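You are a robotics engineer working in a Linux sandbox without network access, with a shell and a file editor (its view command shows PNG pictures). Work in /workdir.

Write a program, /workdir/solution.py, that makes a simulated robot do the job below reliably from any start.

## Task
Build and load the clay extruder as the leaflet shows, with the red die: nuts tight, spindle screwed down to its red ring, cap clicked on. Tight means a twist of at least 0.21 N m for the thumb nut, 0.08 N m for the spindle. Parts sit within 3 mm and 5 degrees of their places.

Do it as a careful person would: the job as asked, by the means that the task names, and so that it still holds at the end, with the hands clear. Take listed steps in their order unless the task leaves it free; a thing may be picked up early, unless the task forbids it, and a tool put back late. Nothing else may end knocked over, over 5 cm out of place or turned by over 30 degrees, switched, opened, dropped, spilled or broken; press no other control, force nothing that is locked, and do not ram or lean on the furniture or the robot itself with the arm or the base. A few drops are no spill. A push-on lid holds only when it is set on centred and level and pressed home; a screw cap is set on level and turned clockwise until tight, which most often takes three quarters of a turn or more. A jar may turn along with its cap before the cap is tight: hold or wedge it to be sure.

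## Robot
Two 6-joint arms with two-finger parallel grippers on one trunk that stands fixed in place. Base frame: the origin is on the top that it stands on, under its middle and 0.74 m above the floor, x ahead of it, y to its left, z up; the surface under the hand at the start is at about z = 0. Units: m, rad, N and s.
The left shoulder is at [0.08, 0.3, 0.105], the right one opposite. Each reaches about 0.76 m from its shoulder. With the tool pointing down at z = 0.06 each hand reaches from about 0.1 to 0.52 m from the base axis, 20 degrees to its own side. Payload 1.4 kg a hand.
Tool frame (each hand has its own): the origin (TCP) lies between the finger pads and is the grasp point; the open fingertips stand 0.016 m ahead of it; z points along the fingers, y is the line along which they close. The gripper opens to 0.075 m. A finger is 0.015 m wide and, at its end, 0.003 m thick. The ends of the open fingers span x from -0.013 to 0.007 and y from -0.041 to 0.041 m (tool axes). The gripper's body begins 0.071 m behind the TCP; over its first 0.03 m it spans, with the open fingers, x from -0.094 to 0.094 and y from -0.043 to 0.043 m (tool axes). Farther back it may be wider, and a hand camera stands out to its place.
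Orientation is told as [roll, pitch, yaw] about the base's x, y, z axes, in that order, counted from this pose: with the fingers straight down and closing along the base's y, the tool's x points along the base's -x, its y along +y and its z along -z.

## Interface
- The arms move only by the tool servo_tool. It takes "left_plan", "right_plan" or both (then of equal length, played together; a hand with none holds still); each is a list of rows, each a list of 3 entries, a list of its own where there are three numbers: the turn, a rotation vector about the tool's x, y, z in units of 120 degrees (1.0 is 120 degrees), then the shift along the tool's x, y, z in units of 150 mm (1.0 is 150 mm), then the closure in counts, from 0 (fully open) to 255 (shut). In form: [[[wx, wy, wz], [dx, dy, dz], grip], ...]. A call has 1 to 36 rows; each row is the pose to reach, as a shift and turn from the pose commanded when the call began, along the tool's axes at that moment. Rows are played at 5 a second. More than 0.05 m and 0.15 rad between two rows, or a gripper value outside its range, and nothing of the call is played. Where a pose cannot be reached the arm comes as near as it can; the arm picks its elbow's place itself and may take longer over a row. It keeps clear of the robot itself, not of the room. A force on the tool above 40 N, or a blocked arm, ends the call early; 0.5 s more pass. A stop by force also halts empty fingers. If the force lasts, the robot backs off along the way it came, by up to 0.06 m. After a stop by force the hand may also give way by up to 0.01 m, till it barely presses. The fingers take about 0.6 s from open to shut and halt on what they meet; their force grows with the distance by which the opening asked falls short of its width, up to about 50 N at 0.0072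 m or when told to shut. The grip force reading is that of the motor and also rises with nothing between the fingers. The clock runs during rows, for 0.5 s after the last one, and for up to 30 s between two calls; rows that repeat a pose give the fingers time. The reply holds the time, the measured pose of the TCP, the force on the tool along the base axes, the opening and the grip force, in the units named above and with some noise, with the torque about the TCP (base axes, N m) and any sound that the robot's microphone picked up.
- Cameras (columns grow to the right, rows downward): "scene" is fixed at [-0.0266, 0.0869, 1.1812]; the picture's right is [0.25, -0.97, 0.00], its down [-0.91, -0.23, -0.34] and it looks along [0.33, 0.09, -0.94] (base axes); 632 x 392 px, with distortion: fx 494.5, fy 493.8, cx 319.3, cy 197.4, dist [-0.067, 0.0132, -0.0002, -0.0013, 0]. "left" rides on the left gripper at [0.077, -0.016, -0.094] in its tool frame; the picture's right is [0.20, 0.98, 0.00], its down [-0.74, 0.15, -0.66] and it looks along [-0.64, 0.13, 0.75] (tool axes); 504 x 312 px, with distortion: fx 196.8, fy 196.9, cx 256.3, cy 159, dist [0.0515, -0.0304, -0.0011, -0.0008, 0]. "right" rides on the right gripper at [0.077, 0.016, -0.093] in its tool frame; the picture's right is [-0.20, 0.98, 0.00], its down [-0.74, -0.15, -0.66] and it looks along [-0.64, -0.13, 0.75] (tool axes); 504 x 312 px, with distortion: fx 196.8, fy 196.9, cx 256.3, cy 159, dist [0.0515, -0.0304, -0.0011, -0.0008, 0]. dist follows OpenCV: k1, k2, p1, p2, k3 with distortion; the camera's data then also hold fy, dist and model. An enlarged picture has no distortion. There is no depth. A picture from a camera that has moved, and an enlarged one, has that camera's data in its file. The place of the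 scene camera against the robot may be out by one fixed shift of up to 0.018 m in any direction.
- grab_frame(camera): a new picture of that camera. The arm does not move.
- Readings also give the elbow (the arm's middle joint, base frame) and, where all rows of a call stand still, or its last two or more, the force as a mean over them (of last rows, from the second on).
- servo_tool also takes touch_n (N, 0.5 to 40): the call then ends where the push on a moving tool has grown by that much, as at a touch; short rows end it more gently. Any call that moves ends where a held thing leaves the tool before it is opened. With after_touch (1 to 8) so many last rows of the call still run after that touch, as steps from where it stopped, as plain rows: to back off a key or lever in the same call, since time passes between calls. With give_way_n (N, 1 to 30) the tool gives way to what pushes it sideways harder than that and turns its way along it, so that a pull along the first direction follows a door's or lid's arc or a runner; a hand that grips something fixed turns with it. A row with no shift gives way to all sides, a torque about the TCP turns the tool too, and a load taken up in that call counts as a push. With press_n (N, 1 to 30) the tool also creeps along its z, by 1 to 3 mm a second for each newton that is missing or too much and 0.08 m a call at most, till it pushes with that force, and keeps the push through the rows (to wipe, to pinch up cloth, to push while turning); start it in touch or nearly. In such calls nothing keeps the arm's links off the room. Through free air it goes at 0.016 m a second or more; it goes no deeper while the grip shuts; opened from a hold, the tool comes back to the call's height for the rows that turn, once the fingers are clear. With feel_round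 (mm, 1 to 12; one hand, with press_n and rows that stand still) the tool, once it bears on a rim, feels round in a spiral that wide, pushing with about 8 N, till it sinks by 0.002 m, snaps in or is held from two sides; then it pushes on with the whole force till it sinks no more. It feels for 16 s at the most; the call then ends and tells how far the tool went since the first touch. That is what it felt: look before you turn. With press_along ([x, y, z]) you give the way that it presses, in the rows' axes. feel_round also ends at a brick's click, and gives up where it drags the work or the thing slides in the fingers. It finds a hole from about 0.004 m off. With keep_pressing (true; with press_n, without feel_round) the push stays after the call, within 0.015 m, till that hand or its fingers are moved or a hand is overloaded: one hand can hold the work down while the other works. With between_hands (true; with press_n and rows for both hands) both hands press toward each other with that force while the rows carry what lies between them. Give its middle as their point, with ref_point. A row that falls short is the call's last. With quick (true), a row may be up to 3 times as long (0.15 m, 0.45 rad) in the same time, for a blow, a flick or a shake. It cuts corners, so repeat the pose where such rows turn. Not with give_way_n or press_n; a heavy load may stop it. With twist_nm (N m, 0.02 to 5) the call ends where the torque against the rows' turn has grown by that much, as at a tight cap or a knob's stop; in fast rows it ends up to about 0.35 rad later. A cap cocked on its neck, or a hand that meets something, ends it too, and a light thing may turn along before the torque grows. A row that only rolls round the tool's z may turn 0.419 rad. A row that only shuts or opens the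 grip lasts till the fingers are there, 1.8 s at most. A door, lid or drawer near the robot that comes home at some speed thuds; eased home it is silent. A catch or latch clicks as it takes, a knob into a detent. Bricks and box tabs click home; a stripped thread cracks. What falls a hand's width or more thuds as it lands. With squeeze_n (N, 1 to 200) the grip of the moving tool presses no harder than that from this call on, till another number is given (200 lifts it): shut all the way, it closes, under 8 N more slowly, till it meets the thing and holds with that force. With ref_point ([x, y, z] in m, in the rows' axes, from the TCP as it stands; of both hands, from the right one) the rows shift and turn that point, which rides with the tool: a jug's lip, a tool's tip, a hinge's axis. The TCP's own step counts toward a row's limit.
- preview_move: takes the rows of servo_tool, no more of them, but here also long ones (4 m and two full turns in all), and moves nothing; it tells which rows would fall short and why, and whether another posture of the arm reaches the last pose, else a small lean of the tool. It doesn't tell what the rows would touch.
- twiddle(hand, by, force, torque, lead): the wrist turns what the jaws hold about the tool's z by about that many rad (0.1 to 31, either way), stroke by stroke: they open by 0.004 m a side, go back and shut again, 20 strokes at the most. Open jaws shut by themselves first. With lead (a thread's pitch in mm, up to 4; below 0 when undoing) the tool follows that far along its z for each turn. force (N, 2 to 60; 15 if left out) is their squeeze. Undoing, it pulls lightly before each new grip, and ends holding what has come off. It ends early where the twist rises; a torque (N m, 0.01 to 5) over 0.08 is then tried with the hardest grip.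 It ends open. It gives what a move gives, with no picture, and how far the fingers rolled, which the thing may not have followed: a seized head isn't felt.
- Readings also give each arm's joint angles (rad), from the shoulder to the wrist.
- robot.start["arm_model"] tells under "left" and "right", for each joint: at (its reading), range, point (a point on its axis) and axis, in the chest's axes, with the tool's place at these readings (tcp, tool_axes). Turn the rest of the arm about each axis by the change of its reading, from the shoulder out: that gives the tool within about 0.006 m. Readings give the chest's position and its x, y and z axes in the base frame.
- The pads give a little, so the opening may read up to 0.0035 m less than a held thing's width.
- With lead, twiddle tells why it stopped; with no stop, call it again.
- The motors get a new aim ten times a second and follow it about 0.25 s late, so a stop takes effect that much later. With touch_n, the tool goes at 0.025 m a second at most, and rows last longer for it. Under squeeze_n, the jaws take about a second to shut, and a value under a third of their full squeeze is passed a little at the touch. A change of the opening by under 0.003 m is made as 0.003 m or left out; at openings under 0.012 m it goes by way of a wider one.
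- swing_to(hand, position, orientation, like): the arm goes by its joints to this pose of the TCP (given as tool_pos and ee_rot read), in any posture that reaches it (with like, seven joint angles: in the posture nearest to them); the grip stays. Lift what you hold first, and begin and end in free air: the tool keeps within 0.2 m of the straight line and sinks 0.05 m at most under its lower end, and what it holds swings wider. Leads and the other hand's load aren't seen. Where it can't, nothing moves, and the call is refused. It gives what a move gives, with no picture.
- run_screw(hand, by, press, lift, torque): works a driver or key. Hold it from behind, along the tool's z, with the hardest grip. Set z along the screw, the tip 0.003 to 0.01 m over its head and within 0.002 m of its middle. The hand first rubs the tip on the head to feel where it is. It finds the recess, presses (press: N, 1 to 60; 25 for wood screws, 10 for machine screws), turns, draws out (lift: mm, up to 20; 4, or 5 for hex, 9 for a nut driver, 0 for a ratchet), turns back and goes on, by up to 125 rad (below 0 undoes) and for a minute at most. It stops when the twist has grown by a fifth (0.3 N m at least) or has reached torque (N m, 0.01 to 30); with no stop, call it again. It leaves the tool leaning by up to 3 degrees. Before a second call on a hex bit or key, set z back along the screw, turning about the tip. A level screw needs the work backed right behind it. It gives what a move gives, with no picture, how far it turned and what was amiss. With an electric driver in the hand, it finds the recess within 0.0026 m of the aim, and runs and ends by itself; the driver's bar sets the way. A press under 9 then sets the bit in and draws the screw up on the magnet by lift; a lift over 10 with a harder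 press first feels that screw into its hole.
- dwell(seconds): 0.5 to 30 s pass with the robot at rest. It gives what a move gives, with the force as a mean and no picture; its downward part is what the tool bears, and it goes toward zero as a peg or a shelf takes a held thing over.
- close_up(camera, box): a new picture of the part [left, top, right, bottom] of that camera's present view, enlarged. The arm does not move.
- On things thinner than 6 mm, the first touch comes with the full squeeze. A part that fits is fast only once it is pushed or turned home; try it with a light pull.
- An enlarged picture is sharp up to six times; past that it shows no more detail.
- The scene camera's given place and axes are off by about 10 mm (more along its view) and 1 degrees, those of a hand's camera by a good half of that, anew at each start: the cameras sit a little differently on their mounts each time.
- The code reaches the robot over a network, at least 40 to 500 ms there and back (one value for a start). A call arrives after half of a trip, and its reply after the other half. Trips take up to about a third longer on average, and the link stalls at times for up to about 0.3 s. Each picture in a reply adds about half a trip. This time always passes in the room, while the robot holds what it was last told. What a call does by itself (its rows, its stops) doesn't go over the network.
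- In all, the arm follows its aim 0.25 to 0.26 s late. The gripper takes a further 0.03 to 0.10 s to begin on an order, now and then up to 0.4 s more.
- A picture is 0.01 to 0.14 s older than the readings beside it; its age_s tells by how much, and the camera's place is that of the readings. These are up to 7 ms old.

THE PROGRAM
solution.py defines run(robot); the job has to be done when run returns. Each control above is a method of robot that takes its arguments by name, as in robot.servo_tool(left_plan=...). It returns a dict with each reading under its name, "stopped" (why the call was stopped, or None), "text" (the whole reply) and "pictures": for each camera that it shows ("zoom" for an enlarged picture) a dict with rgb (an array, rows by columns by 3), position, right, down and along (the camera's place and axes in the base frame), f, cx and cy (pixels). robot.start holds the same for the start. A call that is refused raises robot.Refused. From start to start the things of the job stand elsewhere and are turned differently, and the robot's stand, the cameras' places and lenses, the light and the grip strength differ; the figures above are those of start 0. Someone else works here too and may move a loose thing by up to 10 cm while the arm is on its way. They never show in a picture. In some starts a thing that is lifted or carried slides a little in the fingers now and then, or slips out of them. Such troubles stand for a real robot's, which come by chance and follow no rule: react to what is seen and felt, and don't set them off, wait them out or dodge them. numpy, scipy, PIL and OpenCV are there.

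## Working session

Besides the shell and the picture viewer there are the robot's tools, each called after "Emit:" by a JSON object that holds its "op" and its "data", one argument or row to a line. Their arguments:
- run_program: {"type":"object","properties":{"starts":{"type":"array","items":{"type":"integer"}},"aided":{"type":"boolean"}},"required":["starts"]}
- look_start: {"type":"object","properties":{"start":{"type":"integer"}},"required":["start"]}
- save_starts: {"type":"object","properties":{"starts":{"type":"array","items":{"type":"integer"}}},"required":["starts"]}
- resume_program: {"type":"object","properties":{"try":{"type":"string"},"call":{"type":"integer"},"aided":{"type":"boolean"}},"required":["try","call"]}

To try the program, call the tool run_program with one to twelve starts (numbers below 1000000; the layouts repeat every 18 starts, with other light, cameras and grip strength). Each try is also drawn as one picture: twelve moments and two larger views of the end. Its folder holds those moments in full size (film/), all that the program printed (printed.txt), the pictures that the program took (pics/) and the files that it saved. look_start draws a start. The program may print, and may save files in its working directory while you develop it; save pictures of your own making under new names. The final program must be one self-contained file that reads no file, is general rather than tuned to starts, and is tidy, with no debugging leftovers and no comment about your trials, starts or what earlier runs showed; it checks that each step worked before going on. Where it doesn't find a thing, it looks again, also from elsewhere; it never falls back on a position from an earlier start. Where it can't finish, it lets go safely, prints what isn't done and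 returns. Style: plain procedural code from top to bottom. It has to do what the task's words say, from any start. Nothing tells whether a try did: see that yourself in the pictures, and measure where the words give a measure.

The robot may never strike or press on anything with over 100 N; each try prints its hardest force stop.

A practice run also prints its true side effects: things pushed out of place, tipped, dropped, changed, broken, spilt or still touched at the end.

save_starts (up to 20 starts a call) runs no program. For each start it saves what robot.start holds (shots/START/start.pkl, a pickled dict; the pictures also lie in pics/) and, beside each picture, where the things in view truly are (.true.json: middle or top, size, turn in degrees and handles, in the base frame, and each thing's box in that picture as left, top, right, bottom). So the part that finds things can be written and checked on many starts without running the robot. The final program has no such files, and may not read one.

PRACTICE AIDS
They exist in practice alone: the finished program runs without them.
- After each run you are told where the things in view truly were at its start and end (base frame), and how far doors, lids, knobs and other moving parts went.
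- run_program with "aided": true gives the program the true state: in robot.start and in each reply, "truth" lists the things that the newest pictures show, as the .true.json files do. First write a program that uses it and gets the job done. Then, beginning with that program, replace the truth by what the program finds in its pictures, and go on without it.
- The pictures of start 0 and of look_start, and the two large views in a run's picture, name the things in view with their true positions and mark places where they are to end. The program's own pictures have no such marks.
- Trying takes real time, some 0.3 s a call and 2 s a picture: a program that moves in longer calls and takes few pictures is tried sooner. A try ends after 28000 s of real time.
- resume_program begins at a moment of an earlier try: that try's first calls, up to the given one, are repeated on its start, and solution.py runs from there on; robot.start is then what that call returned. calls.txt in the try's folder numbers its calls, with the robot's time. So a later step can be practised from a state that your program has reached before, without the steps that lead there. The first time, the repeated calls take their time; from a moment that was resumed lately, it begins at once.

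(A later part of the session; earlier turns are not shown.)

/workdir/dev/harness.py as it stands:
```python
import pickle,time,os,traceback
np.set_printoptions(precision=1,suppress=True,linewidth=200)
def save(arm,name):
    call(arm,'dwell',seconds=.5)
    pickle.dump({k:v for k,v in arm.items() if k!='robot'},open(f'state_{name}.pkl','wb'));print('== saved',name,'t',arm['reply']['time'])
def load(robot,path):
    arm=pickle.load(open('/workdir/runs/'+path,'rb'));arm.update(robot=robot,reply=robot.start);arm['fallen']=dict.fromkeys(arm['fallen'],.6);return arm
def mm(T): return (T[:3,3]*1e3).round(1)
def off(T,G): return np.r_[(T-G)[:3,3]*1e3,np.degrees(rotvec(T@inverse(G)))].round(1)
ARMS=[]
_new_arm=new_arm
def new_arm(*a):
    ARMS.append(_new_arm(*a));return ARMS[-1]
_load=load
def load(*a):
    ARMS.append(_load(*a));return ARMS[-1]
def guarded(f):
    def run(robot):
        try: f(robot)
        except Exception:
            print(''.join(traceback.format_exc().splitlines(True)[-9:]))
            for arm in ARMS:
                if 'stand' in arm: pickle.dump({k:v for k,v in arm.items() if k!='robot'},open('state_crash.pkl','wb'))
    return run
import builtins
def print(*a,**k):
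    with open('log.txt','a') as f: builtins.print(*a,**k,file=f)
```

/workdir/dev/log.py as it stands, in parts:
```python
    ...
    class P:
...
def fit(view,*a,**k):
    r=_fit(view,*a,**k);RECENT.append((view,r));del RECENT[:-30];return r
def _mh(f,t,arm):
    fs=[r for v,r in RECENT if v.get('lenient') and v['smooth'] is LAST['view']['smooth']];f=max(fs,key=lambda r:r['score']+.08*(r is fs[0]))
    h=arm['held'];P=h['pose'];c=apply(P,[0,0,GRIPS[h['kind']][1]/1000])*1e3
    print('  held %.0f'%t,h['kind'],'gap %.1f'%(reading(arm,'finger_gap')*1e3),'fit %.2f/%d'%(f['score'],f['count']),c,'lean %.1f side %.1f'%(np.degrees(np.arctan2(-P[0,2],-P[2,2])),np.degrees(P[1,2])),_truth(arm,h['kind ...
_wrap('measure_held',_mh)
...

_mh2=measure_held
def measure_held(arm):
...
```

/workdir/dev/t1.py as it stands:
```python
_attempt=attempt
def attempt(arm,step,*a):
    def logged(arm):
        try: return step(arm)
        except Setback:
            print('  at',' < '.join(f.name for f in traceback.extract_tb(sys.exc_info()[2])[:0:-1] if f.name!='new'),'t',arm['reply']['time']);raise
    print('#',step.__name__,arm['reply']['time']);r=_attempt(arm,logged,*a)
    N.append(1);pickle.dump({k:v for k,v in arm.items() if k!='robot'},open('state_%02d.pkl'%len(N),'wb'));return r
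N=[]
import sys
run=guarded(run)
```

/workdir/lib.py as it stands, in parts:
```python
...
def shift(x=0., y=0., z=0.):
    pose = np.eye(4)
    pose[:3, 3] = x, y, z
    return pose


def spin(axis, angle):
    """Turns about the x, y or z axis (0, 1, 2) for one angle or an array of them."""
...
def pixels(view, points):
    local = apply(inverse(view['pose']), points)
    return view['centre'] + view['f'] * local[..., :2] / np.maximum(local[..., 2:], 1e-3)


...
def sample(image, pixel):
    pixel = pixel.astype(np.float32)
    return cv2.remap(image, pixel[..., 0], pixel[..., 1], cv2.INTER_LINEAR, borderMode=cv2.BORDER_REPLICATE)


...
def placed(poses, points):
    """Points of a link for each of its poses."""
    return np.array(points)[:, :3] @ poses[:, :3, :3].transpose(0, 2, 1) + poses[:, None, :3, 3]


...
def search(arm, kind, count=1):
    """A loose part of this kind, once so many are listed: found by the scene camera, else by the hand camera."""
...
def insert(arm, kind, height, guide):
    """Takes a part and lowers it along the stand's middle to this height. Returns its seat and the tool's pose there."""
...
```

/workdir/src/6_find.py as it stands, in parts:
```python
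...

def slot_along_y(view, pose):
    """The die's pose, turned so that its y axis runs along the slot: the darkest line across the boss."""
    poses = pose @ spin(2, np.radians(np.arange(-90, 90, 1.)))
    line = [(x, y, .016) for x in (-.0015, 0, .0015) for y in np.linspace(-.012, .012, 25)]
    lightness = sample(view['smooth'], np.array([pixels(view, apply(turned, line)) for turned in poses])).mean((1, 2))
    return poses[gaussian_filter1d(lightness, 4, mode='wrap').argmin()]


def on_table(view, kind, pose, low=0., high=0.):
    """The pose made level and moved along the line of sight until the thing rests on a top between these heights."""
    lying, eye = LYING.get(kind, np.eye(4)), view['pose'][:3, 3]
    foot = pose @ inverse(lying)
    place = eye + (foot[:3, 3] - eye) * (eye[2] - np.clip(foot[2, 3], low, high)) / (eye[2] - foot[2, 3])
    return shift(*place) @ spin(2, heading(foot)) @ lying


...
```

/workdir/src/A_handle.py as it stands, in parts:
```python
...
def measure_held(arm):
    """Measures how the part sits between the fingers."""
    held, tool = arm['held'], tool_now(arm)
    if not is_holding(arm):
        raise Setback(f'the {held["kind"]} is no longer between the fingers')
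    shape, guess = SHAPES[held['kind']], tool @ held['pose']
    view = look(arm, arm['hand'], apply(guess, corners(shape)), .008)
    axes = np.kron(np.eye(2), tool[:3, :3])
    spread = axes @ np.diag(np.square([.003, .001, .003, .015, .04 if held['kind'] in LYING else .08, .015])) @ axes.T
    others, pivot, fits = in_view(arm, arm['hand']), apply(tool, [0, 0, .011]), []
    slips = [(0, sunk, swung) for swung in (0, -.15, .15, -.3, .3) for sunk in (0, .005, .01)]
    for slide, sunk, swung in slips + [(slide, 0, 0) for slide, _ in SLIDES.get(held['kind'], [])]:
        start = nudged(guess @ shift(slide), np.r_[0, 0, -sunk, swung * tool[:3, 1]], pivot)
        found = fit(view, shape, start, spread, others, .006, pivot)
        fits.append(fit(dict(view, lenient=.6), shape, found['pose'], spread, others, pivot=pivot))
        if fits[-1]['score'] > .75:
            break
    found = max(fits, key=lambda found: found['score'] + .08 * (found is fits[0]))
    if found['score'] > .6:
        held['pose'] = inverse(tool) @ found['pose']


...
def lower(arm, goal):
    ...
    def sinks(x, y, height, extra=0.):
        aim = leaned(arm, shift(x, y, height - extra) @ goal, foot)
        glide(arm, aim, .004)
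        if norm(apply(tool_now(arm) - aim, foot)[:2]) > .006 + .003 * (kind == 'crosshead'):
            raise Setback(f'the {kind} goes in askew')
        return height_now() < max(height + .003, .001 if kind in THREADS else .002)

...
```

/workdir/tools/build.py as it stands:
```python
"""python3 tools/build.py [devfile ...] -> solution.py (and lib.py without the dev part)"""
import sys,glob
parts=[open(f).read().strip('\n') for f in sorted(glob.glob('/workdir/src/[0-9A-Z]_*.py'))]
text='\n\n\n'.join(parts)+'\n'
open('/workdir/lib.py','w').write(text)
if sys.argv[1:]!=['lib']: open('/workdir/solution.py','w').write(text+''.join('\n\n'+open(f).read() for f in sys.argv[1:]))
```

```bash
cd /workdir && python3 - <<'E'
import sys,re;sys.path.insert(0,'tools');from sub import sub
s=open('src/6_find.py').read();old=s[s.index('def slot_along_y'):s.index('def on_table')]
sub('src/6_find.py',old,'''def slot_along_y(view, pose):
    """The die's pose, turned so that its y axis runs along the oval slot, whose rim shows as an edge."""
    angles, shifts = np.arange(40) * np.pi / 20, np.arange(-3, 4) * .0004
    rims = [((.0043 + out) * np.cos(a), (.0136 + out) * np.sin(a), .016) for out in (-.0004, .0004) for a in angles]
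    places, yaws, scores = np.array([pose @ shift(x, y) for x in shifts for y in shifts]), np.radians(np.arange(-90, 90)), []
    for yaw in yaws:
        inside, outside = np.split(np.log(sample(view['smooth'], pixels(view, placed(places @ spin(2, yaw), rims))) + 10), 2, 1)
        scores.append(np.minimum(norm(inside - outside, axis=-1), .25).mean(1).max())
    return pose @ spin(2, yaws[gaussian_filter1d(scores, 1.5, mode='wrap').argmax()])


''')
sub('src/A_handle.py',"        held['pose'] = inverse(tool) @ found['pose']\n","        held['pose'] = inverse(tool) @ (slot_along_y(view, found['pose']) if held['kind'] == 'die' else found['pose'])\n")
s=open('dev/log.py').read();open('dev/log.py','w').write(s[:s.index('_mh2=measure_held')])
sub('dev/log.py',"'lean %.1f side %.1f'%(np.degrees(np.arctan2(-P[0,2],-P[2,2])),np.degrees(P[1,2]))","'lean %.1f side %.1f yaw %.0f'%(np.degrees(np.arctan2(-P[0,2],-P[2,2])),np.degrees(P[1,2]),np.degrees(np.arctan2(P[1,0],P[1,1])))")
sub('dev/log.py',"del RECENT[:-30]","del RECENT[:-60]")
E
python3 tools/build.py dev/harness.py dev/log.py dev/t1.py && python3 -c "import solution"; sed -n '/^def grasp/,/^def let_go/p' src/A_handle.py
```

```text
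def grasp(arm, thing, grip):
    """Goes over a thing, looks again and takes it with the tool at this pose on it. Returns False if it is not where it was."""
    kind, expected = thing['kind'], thing['pose']
    set_gap(arm, open_gap(kind))
    travel(arm, joints_for(arm, expected @ grip @ shift(z=-hover_back(kind))))
    reach = norm((expected - arm['foot'])[:2, 3])
    if not check(arm, thing, .008, np.interp(reach, [.3, .5], [.003, .015])):  # far out, the arm's sag is little known
        doubt_place(arm, thing)
        return False
    if kind not in TABLE_YAWS:
        thing['pose'] = thing['pose'] @ spin(2, heading(inverse(thing['pose']) @ expected))
    goal = thing['pose'] @ grip
    thing['pose'][2, 3] = max(thing['pose'][2, 3], LYING.get(kind, np.eye(4))[2, 3])
    if norm((thing['pose'] - expected)[:3, 3]) > .008 or norm(rotvec(inverse(expected) @ thing['pose'])) > .2:
        thing['shifts'] = thing.get('shifts', 0) + 1
        if thing['shifts'] < 3 or pick_ease(arm, kind, thing['pose'] @ grip[None], in_the_way(arm, thing))[0] < 0:
            return False
    glide(arm, goal @ shift(z=-hover_back(kind) + .02))
    settle(arm, goal @ shift(z=-hover_back(kind) + .02), .002)
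    glide(arm, goal)
    settle(arm, goal, .001, 5)
    set_gap(arm, 0, squeeze_n=GRIPS[kind][3])
    arm['held'] = dict(kind=kind, pose=inverse(tool_now(arm)) @ goal @ inverse(grip))
    if not is_holding(arm):
        arm['barred'] = arm['barred'][-2:] + [joints_now(arm)]
        arm['missed'].append(middle_of(thing)[:2])
        doubt_place(arm, thing)
        let_go(arm, open_gap(kind), hover_back(kind))
        raise Setback(f'the fingers have missed the {kind}')
    forget(arm, thing)
    glide(arm, shift(z=.025) @ tool_now(arm))
    measure_held(arm)
    return True


def let_go(arm, gap, back):
```

```bash
cd /workdir && python3 - <<'E'
import glob,re,numpy as np
from collections import defaultdict
L=defaultdict(list)
for d in [d for p in ('057','059','080') for d in glob.glob(f'runs/{p}_start*')]:
    for l in open(d+'/log.txt'):
        m=re.search(r'lower (\w+) n=(\d+) sight \[.*?\](.*)',l)
        if m and int(m[2])<19:
            v=[np.array(x.split(),float) for x in re.findall(r'\[(.*?)\]',m[3])][:-1]
            L[m[1]].append(round(max(np.hypot(*x[:2]) for x in v),1))
for k,v in L.items(): print(k,len(v),[float(x) for x in sorted(v)[-6:]])
E
cp -r src old/src_081
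```

```text
die 36 [0.8, 0.9, 0.9, 1.0, 1.0, 1.4]
barrel 36 [1.4, 1.5, 1.6, 1.7, 1.7, 1.9]
slug 72 [2.1, 2.1, 2.2, 2.2, 2.4, 9.8]
piston 35 [1.5, 1.5, 1.5, 1.6, 1.6, 2.2]
crosshead 35 [1.9, 2.1, 2.4, 2.8, 3.6, 3.7]
nut 68 [2.8, 2.8, 3.1, 3.8, 4.4, 5.7]
spindle 33 [2.7, 2.8, 2.8, 2.9, 3.5, 3.5]
handle 32 [1.5, 1.7, 1.7, 1.7, 2.1, 2.4]
cap 32 [1.4, 1.4, 1.4, 1.7, 1.9, 1.9]
```

```bash
cd /workdir && python3 - <<'E'
import sys,re;sys.path.insert(0,'tools');from sub import sub
sub('src/A_handle.py',"> .006 + .003 * (kind == 'crosshead'):","> .007:")
E
python3 tools/build.py dev/harness.py dev/log.py dev/t1.py && python3 -c "import solution"; rm -rf old/src_081; cp -r src old/src_081; df -h /workdir | tail -1
```

```text
/dev/vda        252G   21G   61G  26% /
```

Emit:
{"op": "run_program", "data": {
  "starts": [94,96,100,101,102,103,104,105,106,107,108,109]
}}

```text
start 94: the program ran to its end; ended at 2178 s after 941 calls; force stops 0; side effects: none; picture: runs/081_start94/film.png
truly, at the start (base frame, m): strap die middle [0.246, -0.291, 0.008], turned 112.0 degrees; extruder barrel middle [0.482, -0.252, 0.043], turned -43.0 degrees; clay slug middle [0.405, -0.128, 0.015], turned -31.0 degrees; clay slug middle [0.162, -0.352, 0.015], turned -101.0 degrees; piston middle [0.502, -0.063, 0.018], turned -19.0 degrees; crosshead middle [0.348, -0.428, 0.007], turned 5.0 degrees; wing handle middle [0.185, -0.464, 0.009], turned -23.0 degrees; thumb nut middle [0.498, -0.44, 0.008], turned 127.0 degrees; thumb nut middle [0.19, -0.662, 0.008], turned 81.0 degrees; spindle middle [0.189, -0.573, 0.012], turned -101.0 degrees; lock cap middle [0.307, -0.642, 0.009], turned 177.0 degrees; bagged clay middle [0.45, 0.25, 0.043], turned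 -94.0 degrees; spindle block middle [0.425, -0.5, 0.017], turned -90.0 degrees; coil die middle [0.265, 0.01, 0.008], turned -70.0 degrees; long ware board middle [0.48, -0.8, 0.006], turned -88.0 degrees; leaflet middle [0.657, -0.069, 0.133], turned -90.0 degrees
truly, at the end (base frame, m): strap die middle [0.361, -0.3, 0.06], turned -91.0 degrees; extruder barrel middle [0.36, -0.3, 0.105], turned -76.0 degrees; piston middle [0.36, -0.299, 0.146], turned -48.0 degrees; crosshead middle [0.36, -0.3, 0.174], turned -91.0 degrees; wing handle middle [0.361, -0.3, 0.248], turned 90.0 degrees; thumb nut middle [0.36, -0.244, 0.189], turned 160.0 degrees; thumb nut middle [0.36, -0.356, 0.189], turned 171.0 degrees; spindle middle [0.36, -0.3, 0.215], turned -116.0 degrees; lock cap middle [0.36, -0.3, 0.266], turned -122.0 degrees; spindle block middle [0.425, -0.5, 0.017], turned -90.0 degrees

start 96: the program ran to its end; ended at 2545 s after 1204 calls; force stops 0; side effects: none; picture: runs/081_start96/film.png
truly, at the start (base frame, m): strap die middle [0.099, 0.466, 0.008], turned 156.0 degrees; extruder barrel middle [0.491, 0.329, 0.043], turned 177.0 degrees; clay slug middle [0.394, 0.632, 0.015], turned -59.0 degrees; clay slug middle [0.488, 0.572, 0.015], turned 80.0 degrees; piston middle [0.433, 0.501, 0.018], turned -159.0 degrees; crosshead middle [0.104, 0.117, 0.007], turned 132.0 degrees; wing handle middle [0.217, 0.324, 0.009], turned 25.0 degrees; thumb nut middle [0.468, 0.189, 0.008], turned -18.0 degrees; thumb nut middle [0.282, 0.038, 0.008], turned -96.0 degrees; spindle middle [0.502, 0.058, 0.013], turned -73.0 degrees; lock cap middle [0.173, 0.217, 0.009], turned 27.0 degrees; coil die middle [0.265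, 0.61, 0.008], turned -70.0 degrees; long ware board middle [0.48, -0.2, 0.006], turned -88.0 degrees; star die middle [0.255, 0.43, 0.008], turned -70.0 degrees; bagged clay middle [0.45, 0.85, 0.043], turned -94.0 degrees; spindle block middle [0.425, 0.1, 0.017], turned -90.0 degrees
truly, at the end (base frame, m): strap die middle [0.36, 0.3, 0.06], turned 90.0 degrees; extruder barrel middle [0.359, 0.301, 0.105], turned 133.0 degrees; clay slug middle [0.36, 0.299, 0.113], turned -94.0 degrees; clay slug middle [0.361, 0.3, 0.083], turned 48.0 degrees; piston middle [0.359, 0.3, 0.146], turned 172.0 degrees; crosshead middle [0.361, 0.3, 0.174], turned 90.0 degrees; wing handle middle [0.362, 0.3, 0.248], turned 91.0 degrees; thumb nut middle [0.36, 0.244, 0.189], turned -126.0 degrees; thumb nut middle [0.36, 0.356, 0.189], turned -23.0 degrees; spindle middle [0.361, 0.3, 0.215], turned -116.0 degrees; lock cap middle [0.361, 0.3, 0.266], turned 118.0 degrees; star die middle [0.255, 0.43, 0.008], turned -70.0 degrees; coil die middle [0.265, 0.61, 0.008], turned -70.0 degrees

start 100: the program ran to its end; ended at 2170 s after 964 calls; force stops 0; side effects: none; picture: runs/081_start100/film.png
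truly, at the start (base frame, m): strap die middle [0.427, 0.037, 0.008], turned -159.0 degrees; extruder barrel middle [0.166, -0.13, 0.043], turned 178.0 degrees; clay slug middle [0.508, -0.246, 0.015], turned 98.0 degrees; clay slug middle [0.489, -0.065, 0.015], turned -128.0 degrees; piston middle [0.351, 0.129, 0.018], turned 11.0 degrees; wing handle middle [0.197, -0.241, 0.009], turned 7.0 degrees; thumb nut middle [0.349, -0.545, 0.008], turned -34.0 degrees; thumb nut middle [0.328, -0.388, 0.008], turned -54.0 degrees; spindle middle [0.234, -0.353, 0.012], turned -60.0 degrees; lock cap middle [0.278, -0.522, 0.009], turned 124.0 degrees; bagged clay middle [0.45, 0.35, 0.043], turned -94.0 degrees; spindle block middle [0.425, -0.4, 0.017], turned -90.0 degrees; coil die middle [0.265, 0.11, 0.008], turned -70.0 degrees; star die middle [0.255, -0.07, 0.008], turned -70.0 degrees; leaflet middle [0.652, 0.021, 0.133], turned -93.0 degrees; long ware board middle [0.48, -0.7, 0.006], turned -88.0 degrees
truly, at the end (base frame, m): strap die middle [0.359, -0.2, 0.06], turned -91.0 degrees; extruder barrel middle [0.359, -0.199, 0.105], turned 133.0 degrees; piston middle [0.359, -0.199, 0.146], turned -34.0 degrees; crosshead middle [0.36, -0.201, 0.174], turned -90.0 degrees; wing handle middle [0.361, -0.2, 0.248], turned 90.0 degrees; thumb nut middle [0.36, -0.256, 0.189], turned 61.0 degrees; thumb nut middle [0.36, -0.144, 0.189], turned 11.0 degrees; spindle middle [0.36, -0.201, 0.215], turned -113.0 degrees; lock cap middle [0.36, -0.201, 0.266], turned -177.0 degrees; spindle block middle [0.425, -0.4, 0.017], turned -90.0 degrees

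start 101: the program ran to its end; ended at 2004 s after 881 calls; force stops 0; side effects: none; picture: runs/081_start101/film.png
truly, at the start (base frame, m): strap die middle [0.397, 0.634, 0.008], turned 106.0 degrees; extruder barrel middle [0.451, 0.451, 0.043], turned 35.0 degrees; clay slug middle [0.358, 0.188, 0.015], turned -84.0 degrees; clay slug middle [0.144, 0.447, 0.015], turned -115.0 degrees; piston middle [0.446, 0.344, 0.018], turned 48.0 degrees; crosshead middle [0.525, 0.215, 0.007], turned -164.0 degrees; wing handle middle [0.268, 0.262, 0.009], turned -116.0 degrees; thumb nut middle [0.338, 0.125, 0.008], turned -62.0 degrees; thumb nut middle [0.239, 0.126, 0.008], turned -156.0 degrees; spindle middle [0.09, 0.077, 0.012], turned 126.0 degrees; lock cap middle [0.415, 0.169, 0.009], turned -12.0 degrees; long ware board middle [0.48, -0.2, 0.006], turned -88.0 degrees; spindle block middle [0.425, 0.1, 0.017], turned -90.0 degrees; star die middle [0.255, 0.43, 0.008], turned -70.0 degrees; leaflet middle [0.634, 0.529, 0.133], turned -97.0 degrees; coil die middle [0.265, 0.61, 0.008], turned -70.0 degrees
truly, at the end (base frame, m): strap die middle [0.36, 0.3, 0.06], turned 91.0 degrees; extruder barrel middle [0.36, 0.299, 0.105], turned 20.0 degrees; clay slug middle [0.361, 0.301, 0.083], turned -145.0 degrees; piston middle [0.359, 0.3, 0.146], turned 94.0 degrees; crosshead middle [0.36, 0.3, 0.174], turned -90.0 degrees; wing handle middle [0.361, 0.301, 0.248], turned 90.0 degrees; thumb nut middle [0.36, 0.244, 0.189], turned -6.0 degrees; thumb nut middle [0.36, 0.356, 0.189], turned -84.0 degrees; spindle middle [0.36, 0.3, 0.215], turned -111.0 degrees; lock cap middle [0.36, 0.3, 0.266], turned -13.0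 degrees; star die middle [0.255, 0.43, 0.008], turned -70.0 degrees; coil die middle [0.265, 0.61, 0.008], turned -70.0 degrees

start 102: the program ran to its end; ended at 2018 s after 802 calls; force stops 0; side effects: none; picture: runs/081_start102/film.png
truly, at the start (base frame, m): strap die middle [0.483, -0.017, 0.008], turned 48.0 degrees; extruder barrel middle [0.484, -0.222, 0.043], turned 3.0 degrees; clay slug middle [0.147, -0.166, 0.015], turned -173.0 degrees; clay slug middle [0.378, 0.034, 0.015], turned -164.0 degrees; piston middle [0.458, 0.12, 0.018], turned 149.0 degrees; crosshead middle [0.319, -0.527, 0.007], turned 155.0 degrees; wing handle middle [0.175, 0.039, 0.009], turned 176.0 degrees; thumb nut middle [0.316, -0.358, 0.008], turned 152.0 degrees; thumb nut middle [0.171, -0.427, 0.008], turned 63.0 degrees; spindle middle [0.201, -0.301, 0.012], turned -112.0 degrees; lock cap middle [0.222, -0.43, 0.009], turned 137.0 degrees; bagged clay middle [0.45, 0.35, 0.043], turned -94.0 degrees; coil die middle [0.265, 0.11, 0.008], turned -70.0 degrees; spindle block middle [0.425, -0.4, 0.017], turned -90.0 degrees; long ware board middle [0.48, -0.7, 0.006], turned -88.0 degrees; leaflet middle [0.656, -0.023, 0.133], turned -92.0 degrees
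truly, at the end (base frame, m): strap die middle [0.36, -0.2, 0.06], turned 91.0 degrees; extruder barrel middle [0.359, -0.2, 0.105], turned 2.0 degrees; clay slug middle [0.361, -0.199, 0.083], turned 167.0 degrees; piston middle [0.36, -0.2, 0.146], turned 118.0 degrees; crosshead middle [0.36, -0.2, 0.174], turned -90.0 degrees; wing handle middle [0.36, -0.2, 0.248], turned 90.0 degrees; thumb nut middle [0.36, -0.144, 0.189], turned -156.0 degrees; thumb nut middle [0.36, -0.256, 0.189], turned -178.0 degrees; spindle middle [0.36, -0.2, 0.215], turned -117.0 degrees; lock cap middle [0.36, -0.2, 0.266], turned -148.0 degrees; spindle block middle [0.425, -0.4, 0.017], turned -90.0 degrees

start 103: the program ran to its end; ended at 2081 s after 840 calls; force stops 0; side effects: none; picture: runs/081_start103/film.png
truly, at the start (base frame, m): strap die middle [0.241, 0.348, 0.008], turned -4.0 degrees; extruder barrel middle [0.394, 0.666, 0.043], turned -133.0 degrees; clay slug middle [0.38, 0.538, 0.015], turned 82.0 degrees; clay slug middle [0.48, 0.632, 0.015], turned 43.0 degrees; piston middle [0.456, 0.398, 0.018], turned 176.0 degrees; crosshead middle [0.255, 0.127, 0.007], turned -85.0 degrees; wing handle middle [0.118, 0.48, 0.009], turned -70.0 degrees; thumb nut middle [0.178, 0.063, 0.008], turned -169.0 degrees; thumb nut middle [0.333, 0.139, 0.008], turned 141.0 degrees; spindle middle [0.188, 0.282, 0.013], turned 177.0 degrees; lock cap middle [0.168, 0.175, 0.009], turned 130.0 degrees; coil die middle [0.265, 0.61, 0.008], turned -70.0 degrees; long ware board middle [0.48, -0.2, 0.006], turned -88.0 degrees; star die middle [0.255, 0.43, 0.008], turned -70.0 degrees; bagged clay middle [0.45, 0.85, 0.043], turned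 -94.0 degrees; spindle block middle [0.425, 0.1, 0.017], turned -90.0 degrees
truly, at the end (base frame, m): strap die middle [0.36, 0.3, 0.06], turned -90.0 degrees; extruder barrel middle [0.359, 0.3, 0.105], turned 173.0 degrees; clay slug middle [0.361, 0.299, 0.113], turned 15.0 degrees; piston middle [0.359, 0.3, 0.146], turned -170.0 degrees; crosshead middle [0.359, 0.301, 0.174], turned -90.0 degrees; wing handle middle [0.36, 0.301, 0.248], turned -90.0 degrees; thumb nut middle [0.36, 0.244, 0.189], turned -114.0 degrees; thumb nut middle [0.36, 0.356, 0.189], turned -160.0 degrees; spindle middle [0.359, 0.301, 0.215], turned -130.0 degrees; lock cap middle [0.359, 0.301, 0.266], turned 129.0 degrees; star die middle [0.255, 0.43, 0.008], turned -70.0 degrees; coil die middle [0.265, 0.61, 0.008], turned -70.0 degrees

start 104: the program ran to its end; ended at 2170 s after 936 calls; force stops 0; side effects: none; picture: runs/081_start104/film.png
truly, at the start (base frame, m): strap die middle [0.107, 0.486, 0.008], turned 138.0 degrees; extruder barrel middle [0.448, 0.677, 0.043], turned 93.0 degrees; clay slug middle [0.442, 0.433, 0.015], turned 99.0 degrees; clay slug middle [0.167, 0.4, 0.015], turned 68.0 degrees; piston middle [0.38, 0.533, 0.018], turned -66.0 degrees; crosshead middle [0.52, 0.183, 0.007], turned 68.0 degrees; wing handle middle [0.199, 0.187, 0.009], turned -178.0 degrees; thumb nut middle [0.389, -0.023, 0.008], turned -86.0 degrees; thumb nut middle [0.348, 0.145, 0.008], turned 101.0 degrees; spindle middle [0.308, 0.067, 0.012], turned -148.0 degrees; lock cap middle [0.202, 0.089, 0.009], turned -104.0 degrees; coil die middle [0.265, 0.61, 0.008], turned -70.0 degrees; long ware board middle [0.48, -0.2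, 0.006], turned -88.0 degrees; star die middle [0.255, 0.43, 0.008], turned -70.0 degrees; bagged clay middle [0.45, 0.85, 0.043], turned -94.0 degrees; spindle block middle [0.425, 0.1, 0.017], turned -90.0 degrees
truly, at the end (base frame, m): strap die middle [0.359, 0.3, 0.06], turned 89.0 degrees; extruder barrel middle [0.359, 0.301, 0.105], turned 52.0 degrees; clay slug middle [0.358, 0.3, 0.113], turned 51.0 degrees; piston middle [0.358, 0.301, 0.146], turned -97.0 degrees; crosshead middle [0.36, 0.299, 0.174], turned -90.0 degrees; wing handle middle [0.361, 0.3, 0.248], turned 90.0 degrees; thumb nut middle [0.36, 0.244, 0.189], turned -26.0 degrees; thumb nut middle [0.36, 0.356, 0.189], turned 166.0 degrees; spindle middle [0.36, 0.299, 0.215], turned -111.0 degrees; lock cap middle [0.36, 0.299, 0.266], turned -28.0 degrees; star die middle [0.255, 0.43, 0.008], turned -70.0 degrees; coil die middle [0.265, 0.61, 0.008], turned -70.0 degrees

start 105: the program ran to its end; ended at 2162 s after 880 calls; force stops 0; side effects: none; picture: runs/081_start105/film.png
truly, at the start (base frame, m): strap die middle [0.363, -0.001, 0.008], turned -88.0 degrees; extruder barrel middle [0.376, 0.085, 0.043], turned 176.0 degrees; clay slug middle [0.148, -0.104, 0.015], turned 0.0 degrees; clay slug middle [0.13, 0.008, 0.015], turned 66.0 degrees; piston middle [0.48, -0.135, 0.018], turned -110.0 degrees; crosshead middle [0.52, -0.318, 0.007], turned 167.0 degrees; wing handle middle [0.216, -0.223, 0.009], turned 107.0 degrees; thumb nut middle [0.268, 0.005, 0.008], turned -78.0 degrees; thumb nut middle [0.513, -0.231, 0.008], turned -116.0 degrees; spindle middle [0.28, -0.458, 0.013], turned 111.0 degrees; lock cap middle [0.205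, -0.407, 0.009], turned -134.0 degrees; bagged clay middle [0.45, 0.35, 0.043], turned -94.0 degrees; coil die middle [0.265, 0.11, 0.008], turned -70.0 degrees; spindle block middle [0.425, -0.4, 0.017], turned -90.0 degrees; leaflet middle [0.652, 0.024, 0.133], turned -93.0 degrees; long ware board middle [0.48, -0.7, 0.006], turned -88.0 degrees
truly, at the end (base frame, m): extruder barrel middle [0.36, -0.2, 0.105], turned 132.0 degrees; piston middle [0.359, -0.2, 0.146], turned -79.0 degrees; crosshead middle [0.359, -0.2, 0.174], turned -90.0 degrees; wing handle middle [0.36, -0.2, 0.248], turned -89.0 degrees; thumb nut middle [0.36, -0.256, 0.189], turned -107.0 degrees; thumb nut middle [0.36, -0.144, 0.189], turned -110.0 degrees; spindle middle [0.359, -0.2, 0.215], turned -76.0 degrees; lock cap middle [0.359, -0.2, 0.266], turned -47.0 degrees; spindle block middle [0.425, -0.4, 0.017], turned -90.0 degrees

start 106: the program ran to its end; ended at 1993 s after 779 calls; force stops 0; side effects: none; picture: runs/081_start106/film.png
truly, at the start (base frame, m): strap die middle [0.353, -0.037, 0.008], turned 9.0 degrees; extruder barrel middle [0.461, -0.154, 0.043], turned 165.0 degrees; clay slug middle [0.332, -0.458, 0.015], turned -102.0 degrees; clay slug middle [0.408, 0.035, 0.015], turned 102.0 degrees; piston middle [0.133, -0.186, 0.018], turned 85.0 degrees; crosshead middle [0.292, -0.571, 0.007], turned 22.0 degrees; wing handle middle [0.209, -0.339, 0.009], turned -149.0 degrees; thumb nut middle [0.597, -0.413, 0.008], turned -58.0 degrees; thumb nut middle [0.495, -0.413, 0.008], turned 63.0 degrees; spindle middle [0.176, -0.473, 0.012], turned -167.0 degrees; lock cap middle [0.476, -0.29, 0.009], turned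 135.0 degrees; bagged clay middle [0.45, 0.25, 0.043], turned -94.0 degrees; spindle block middle [0.425, -0.5, 0.017], turned -90.0 degrees; coil die middle [0.265, 0.01, 0.008], turned -70.0 degrees; star die middle [0.255, -0.17, 0.008], turned -70.0 degrees; long ware board middle [0.48, -0.8, 0.006], turned -88.0 degrees
truly, at the end (base frame, m): strap die middle [0.36, -0.3, 0.06], turned -90.0 degrees; extruder barrel middle [0.36, -0.3, 0.105], turned 149.0 degrees; clay slug middle [0.358, -0.299, 0.083], turned 59.0 degrees; piston middle [0.36, -0.3, 0.146], turned 69.0 degrees; crosshead middle [0.359, -0.3, 0.174], turned -90.0 degrees; wing handle middle [0.36, -0.3, 0.248], turned -91.0 degrees; thumb nut middle [0.36, -0.356, 0.189], turned -30.0 degrees; thumb nut middle [0.36, -0.244, 0.189], turned 88.0 degrees; spindle middle [0.359, -0.3, 0.215], turned -111.0 degrees; lock cap middle [0.359, -0.3, 0.266], turned 61.0 degrees; spindle block middle [0.425, -0.5, 0.017], turned -90.0 degrees

start 107: the program ran to its end; ended at 2083 s after 847 calls; force stops 0; side effects: none; picture: runs/081_start107/film.png
truly, at the start (base frame, m): strap die middle [0.134, 0.418, 0.008], turned -53.0 degrees; extruder barrel middle [0.504, 0.22, 0.043], turned -106.0 degrees; clay slug middle [0.359, 0.462, 0.015], turned -89.0 degrees; clay slug middle [0.434, 0.475, 0.015], turned -86.0 degrees; piston middle [0.445, 0.547, 0.018], turned -118.0 degrees; crosshead middle [0.248, 0.038, 0.007], turned 41.0 degrees; wing handle middle [0.257, 0.213, 0.009], turned 58.0 degrees; thumb nut middle [0.438, 0.01, 0.008], turned -85.0 degrees; thumb nut middle [0.151, 0.226, 0.008], turned -152.0 degrees; spindle middle [0.452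, 0.3, 0.014], turned -177.0 degrees; lock cap middle [0.38, 0.001, 0.009], turned 115.0 degrees; coil die middle [0.265, 0.61, 0.008], turned -70.0 degrees; long ware board middle [0.48, -0.2, 0.006], turned -88.0 degrees; star die middle [0.255, 0.43, 0.008], turned -70.0 degrees; bagged clay middle [0.45, 0.85, 0.043], turned -94.0 degrees; spindle block middle [0.425, 0.1, 0.017], turned -90.0 degrees
truly, at the end (base frame, m): strap die middle [0.36, 0.3, 0.06], turned -90.0 degrees; extruder barrel middle [0.359, 0.3, 0.105], turned -105.0 degrees; clay slug middle [0.359, 0.302, 0.113], turned -122.0 degrees; piston middle [0.359, 0.3, 0.146], turned -149.0 degrees; crosshead middle [0.36, 0.3, 0.174], turned 90.0 degrees; wing handle middle [0.361, 0.301, 0.248], turned -90.0 degrees; thumb nut middle [0.36, 0.356, 0.189], turned -26.0 degrees; thumb nut middle [0.36, 0.244, 0.189], turned -152.0 degrees; spindle middle [0.36, 0.3, 0.215], turned -57.0 degrees; lock cap middle [0.36, 0.3, 0.266], turned 159.0 degrees; star die middle [0.255, 0.43, 0.008], turned -70.0 degrees; coil die middle [0.265, 0.61, 0.008], turned -70.0 degrees

start 108: the program ran to its end; ended at 2491 s after 1069 calls; force stops 0; side effects: none; picture: runs/081_start108/film.png
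truly, at the start (base frame, m): strap die middle [0.362, 0.547, 0.008], turned 95.0 degrees; extruder barrel middle [0.472, 0.431, 0.043], turned 148.0 degrees; clay slug middle [0.448, 0.272, 0.015], turned 134.0 degrees; clay slug middle [0.529, 0.215, 0.015], turned 136.0 degrees; piston middle [0.346, 0.642, 0.018], turned 155.0 degrees; crosshead middle [0.289, 0.06, 0.007], turned -84.0 degrees; wing handle middle [0.236, 0.282, 0.009], turned -150.0 degrees; thumb nut middle [0.231, -0.028, 0.008], turned 1.0 degrees; thumb nut middle [0.393, -0.049, 0.008], turned 118.0 degrees; spindle middle [0.183, 0.103, 0.012], turned 115.0 degrees; long ware board middle [0.48, -0.2, 0.006], turned -88.0 degrees; star die middle [0.255, 0.43, 0.008], turned -70.0 degrees; spindle block middle [0.425, 0.1, 0.017], turned -90.0 degrees; leaflet middle [0.639, 0.54, 0.133], turned -90.0 degrees; coil die middle [0.265, 0.61, 0.008], turned -70.0 degrees
truly, at the end (base frame, m): strap die middle [0.359, 0.3, 0.06], turned 90.0 degrees; extruder barrel middle [0.359, 0.3, 0.105], turned 146.0 degrees; clay slug middle [0.36, 0.299, 0.083], turned -151.0 degrees; piston middle [0.359, 0.3, 0.146], turned 111.0 degrees; crosshead middle [0.36, 0.299, 0.174], turned -90.0 degrees; wing handle middle [0.361, 0.3, 0.248], turned -91.0 degrees; thumb nut middle [0.36, 0.356, 0.189], turned -166.0 degrees; spindle middle [0.36, 0.299, 0.215], turned -84.0 degrees; lock cap middle [0.36, 0.299, 0.266], turned -114.0 degrees; star die middle [0.255, 0.43, 0.008], turned -70.0 degrees; coil die middle [0.265, 0.61, 0.008], turned -70.0 degrees

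start 109: the program ran to its end; ended at 2107 s after 887 calls; force stops 0; side effects: none; picture: runs/081_start109/film.png
truly, at the start (base frame, m): strap die middle [0.431, 0.033, 0.008], turned 131.0 degrees; extruder barrel middle [0.453, -0.112, 0.043], turned 117.0 degrees; clay slug middle [0.479, -0.2, 0.015], turned -93.0 degrees; clay slug middle [0.453, 0.118, 0.015], turned 112.0 degrees; piston middle [0.33, 0.013, 0.018], turned -92.0 degrees; crosshead middle [0.387, -0.485, 0.007], turned 170.0 degrees; wing handle middle [0.24, -0.205, 0.009], turned -71.0 degrees; thumb nut middle [0.133, -0.207, 0.008], turned 108.0 degrees; thumb nut middle [0.212, -0.513, 0.008], turned -87.0 degrees; spindle middle [0.242, -0.404, 0.012], turned -26.0 degrees; lock cap middle [0.229, -0.334, 0.009], turned 166.0 degrees; bagged clay middle [0.45, 0.35, 0.043], turned -94.0 degrees; spindle block middle [0.425, -0.4, 0.017], turned -90.0 degrees; coil die middle [0.265, 0.11, 0.008], turned -70.0 degrees; star die middle [0.255, -0.07, 0.008], turned -70.0 degrees; leaflet middle [0.633, 0.012, 0.133], turned -85.0 degrees
truly, at the end (base frame, m): strap die middle [0.36, -0.2, 0.06], turned 90.0 degrees; extruder barrel middle [0.36, -0.2, 0.105], turned 73.0 degrees; clay slug middle [0.361, -0.199, 0.113], turned 72.0 degrees; piston middle [0.36, -0.201, 0.146], turned -122.0 degrees; crosshead middle [0.361, -0.201, 0.174], turned -90.0 degrees; wing handle middle [0.361, -0.2, 0.248], turned 90.0 degrees; thumb nut middle [0.36, -0.144, 0.189], turned 175.0 degrees; thumb nut middle [0.36, -0.256, 0.189], turned 15.0 degrees; spindle middle [0.361, -0.201, 0.215], turned -109.0 degrees; lock cap middle [0.361, -0.201, 0.266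], turned -134.0 degrees; spindle block middle [0.425, -0.4, 0.017], turned -90.0 degrees
```

```bash
cd /workdir && ls && cat tools/brief.sh && tools/brief.sh 081 130 14
```

```text
__pycache__
dbg.py
dev
geo.py
lib.py
mot.py
old
parts.py
pics
runs
shots
solution.py
src
start0
tools
vis.py
#!/bin/bash
# usage: brief.sh NNN -> only the unusual lines of a batch
cd /workdir
for d in runs/$1_*; do echo "=== $d $(tail -1 $d/calls.txt | cut -d' ' -f1-3) $(tail -1 $d/log.txt | cut -c1-60)"; grep "Setback\|^  at \|FORGOT\|grasp.*False\|lower.*n=[5-9]\|lower.*n=1[0-9]\|Error\|line [0-9]\|held.* fit 0\.[0-5]" $d/log.txt | sed 's/the arm was stopped on its way/STOP/;s/; the commanded pose.*//' | cut -c1-${2:-100} | head -${3:-12}; done
=== runs/081_start100 964 2169.9 s The extruder is built and loaded.
  at measure_held < grasp < take < insert < load_slug t 272.2
Setback: the slug is no longer between the fingers.
  not seen slug FORGOTTEN
  grasp 296 slug False lean 12 [ 508.5 -230.7    0. ] at -0 yaw 30  gap 58.7
  at measure_held < grasp < take < start_thread < screw_in < fasten_nut t 1068.3
Setback: the nut is no longer between the fingers.
=== runs/081_start101 881 2004.4 s The extruder is built and loaded.
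  not seen nut FORGOTTEN
  grasp 538 nut False lean 30 [341.9 128.2   0. ] at -0 yaw -30  gap 47.1
=== runs/081_start102 802 2017.7 s The extruder is built and loaded.
=== runs/081_start103 840 2080.9 s The extruder is built and loaded.
  not seen barrel FORGOTTEN
  grasp 233 barrel False lean 32 [400.1 663.7   0. ] at -1 yaw 45  gap 75.1
  held 1385 spindle gap 13.6 fit 0.54/145 [-2.7  0.3 23.2] lean -86.4 side 57.3 yaw 167 
=== runs/081_start104 936 2170.1 s The extruder is built and loaded.
  not seen slug FORGOTTEN
  not seen slug FORGOTTEN
  grasp 351 slug False lean 12 [165.4 402.2   0. ] at -0 yaw 75  gap 59.1
  at measure_held < grasp < take < insert < seat_handle t 2018.3
Setback: the handle is no longer between the fingers.
=== runs/081_start105 880 2162.3 s The extruder is built and loaded.
=== runs/081_start106 779 1992.9 s The extruder is built and loaded.
=== runs/081_start107 847 2082.6 s The extruder is built and loaded.
  held 1364 spindle gap 13.2 fit 0.49/123 [ 0.1 -0.1 20.8] lean -2.3 side 56.7 yaw 92 
=== runs/081_start108 1069 2490.7 s The extruder is built and loaded.
  at search < take_stock t 350.0
Setback: the barrel is not to be found.
  not seen slug FORGOTTEN
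  grasp 746 slug False lean 12 [522.6 210.1   0. ] at -0 yaw -15  gap 56.9
=== runs/081_start109 887 2107.2 s The extruder is built and loaded.
  not seen slug FORGOTTEN
  grasp 356 slug False lean 32 [445.  114.4   0. ] at -1 yaw 45  gap 59.0
=== runs/081_start94 941 2178.1 s The extruder is built and loaded.
=== runs/081_start96 1204 2544.8 s The extruder is built and loaded.
  not seen slug FORGOTTEN
  grasp 497 slug False lean 16 [401.9 640.    0. ] at -0 yaw 45  gap 57.1
  lower nut n=8 sight [-0.1 -0.7 -1.6] [ 0.3  1.1 11.8] >5 [-0.4  0.4  7.5] >-2 [-1.   1.5  7.2] >-4 [-1.1  2.1  7.1] >11 [ 0.   0
```

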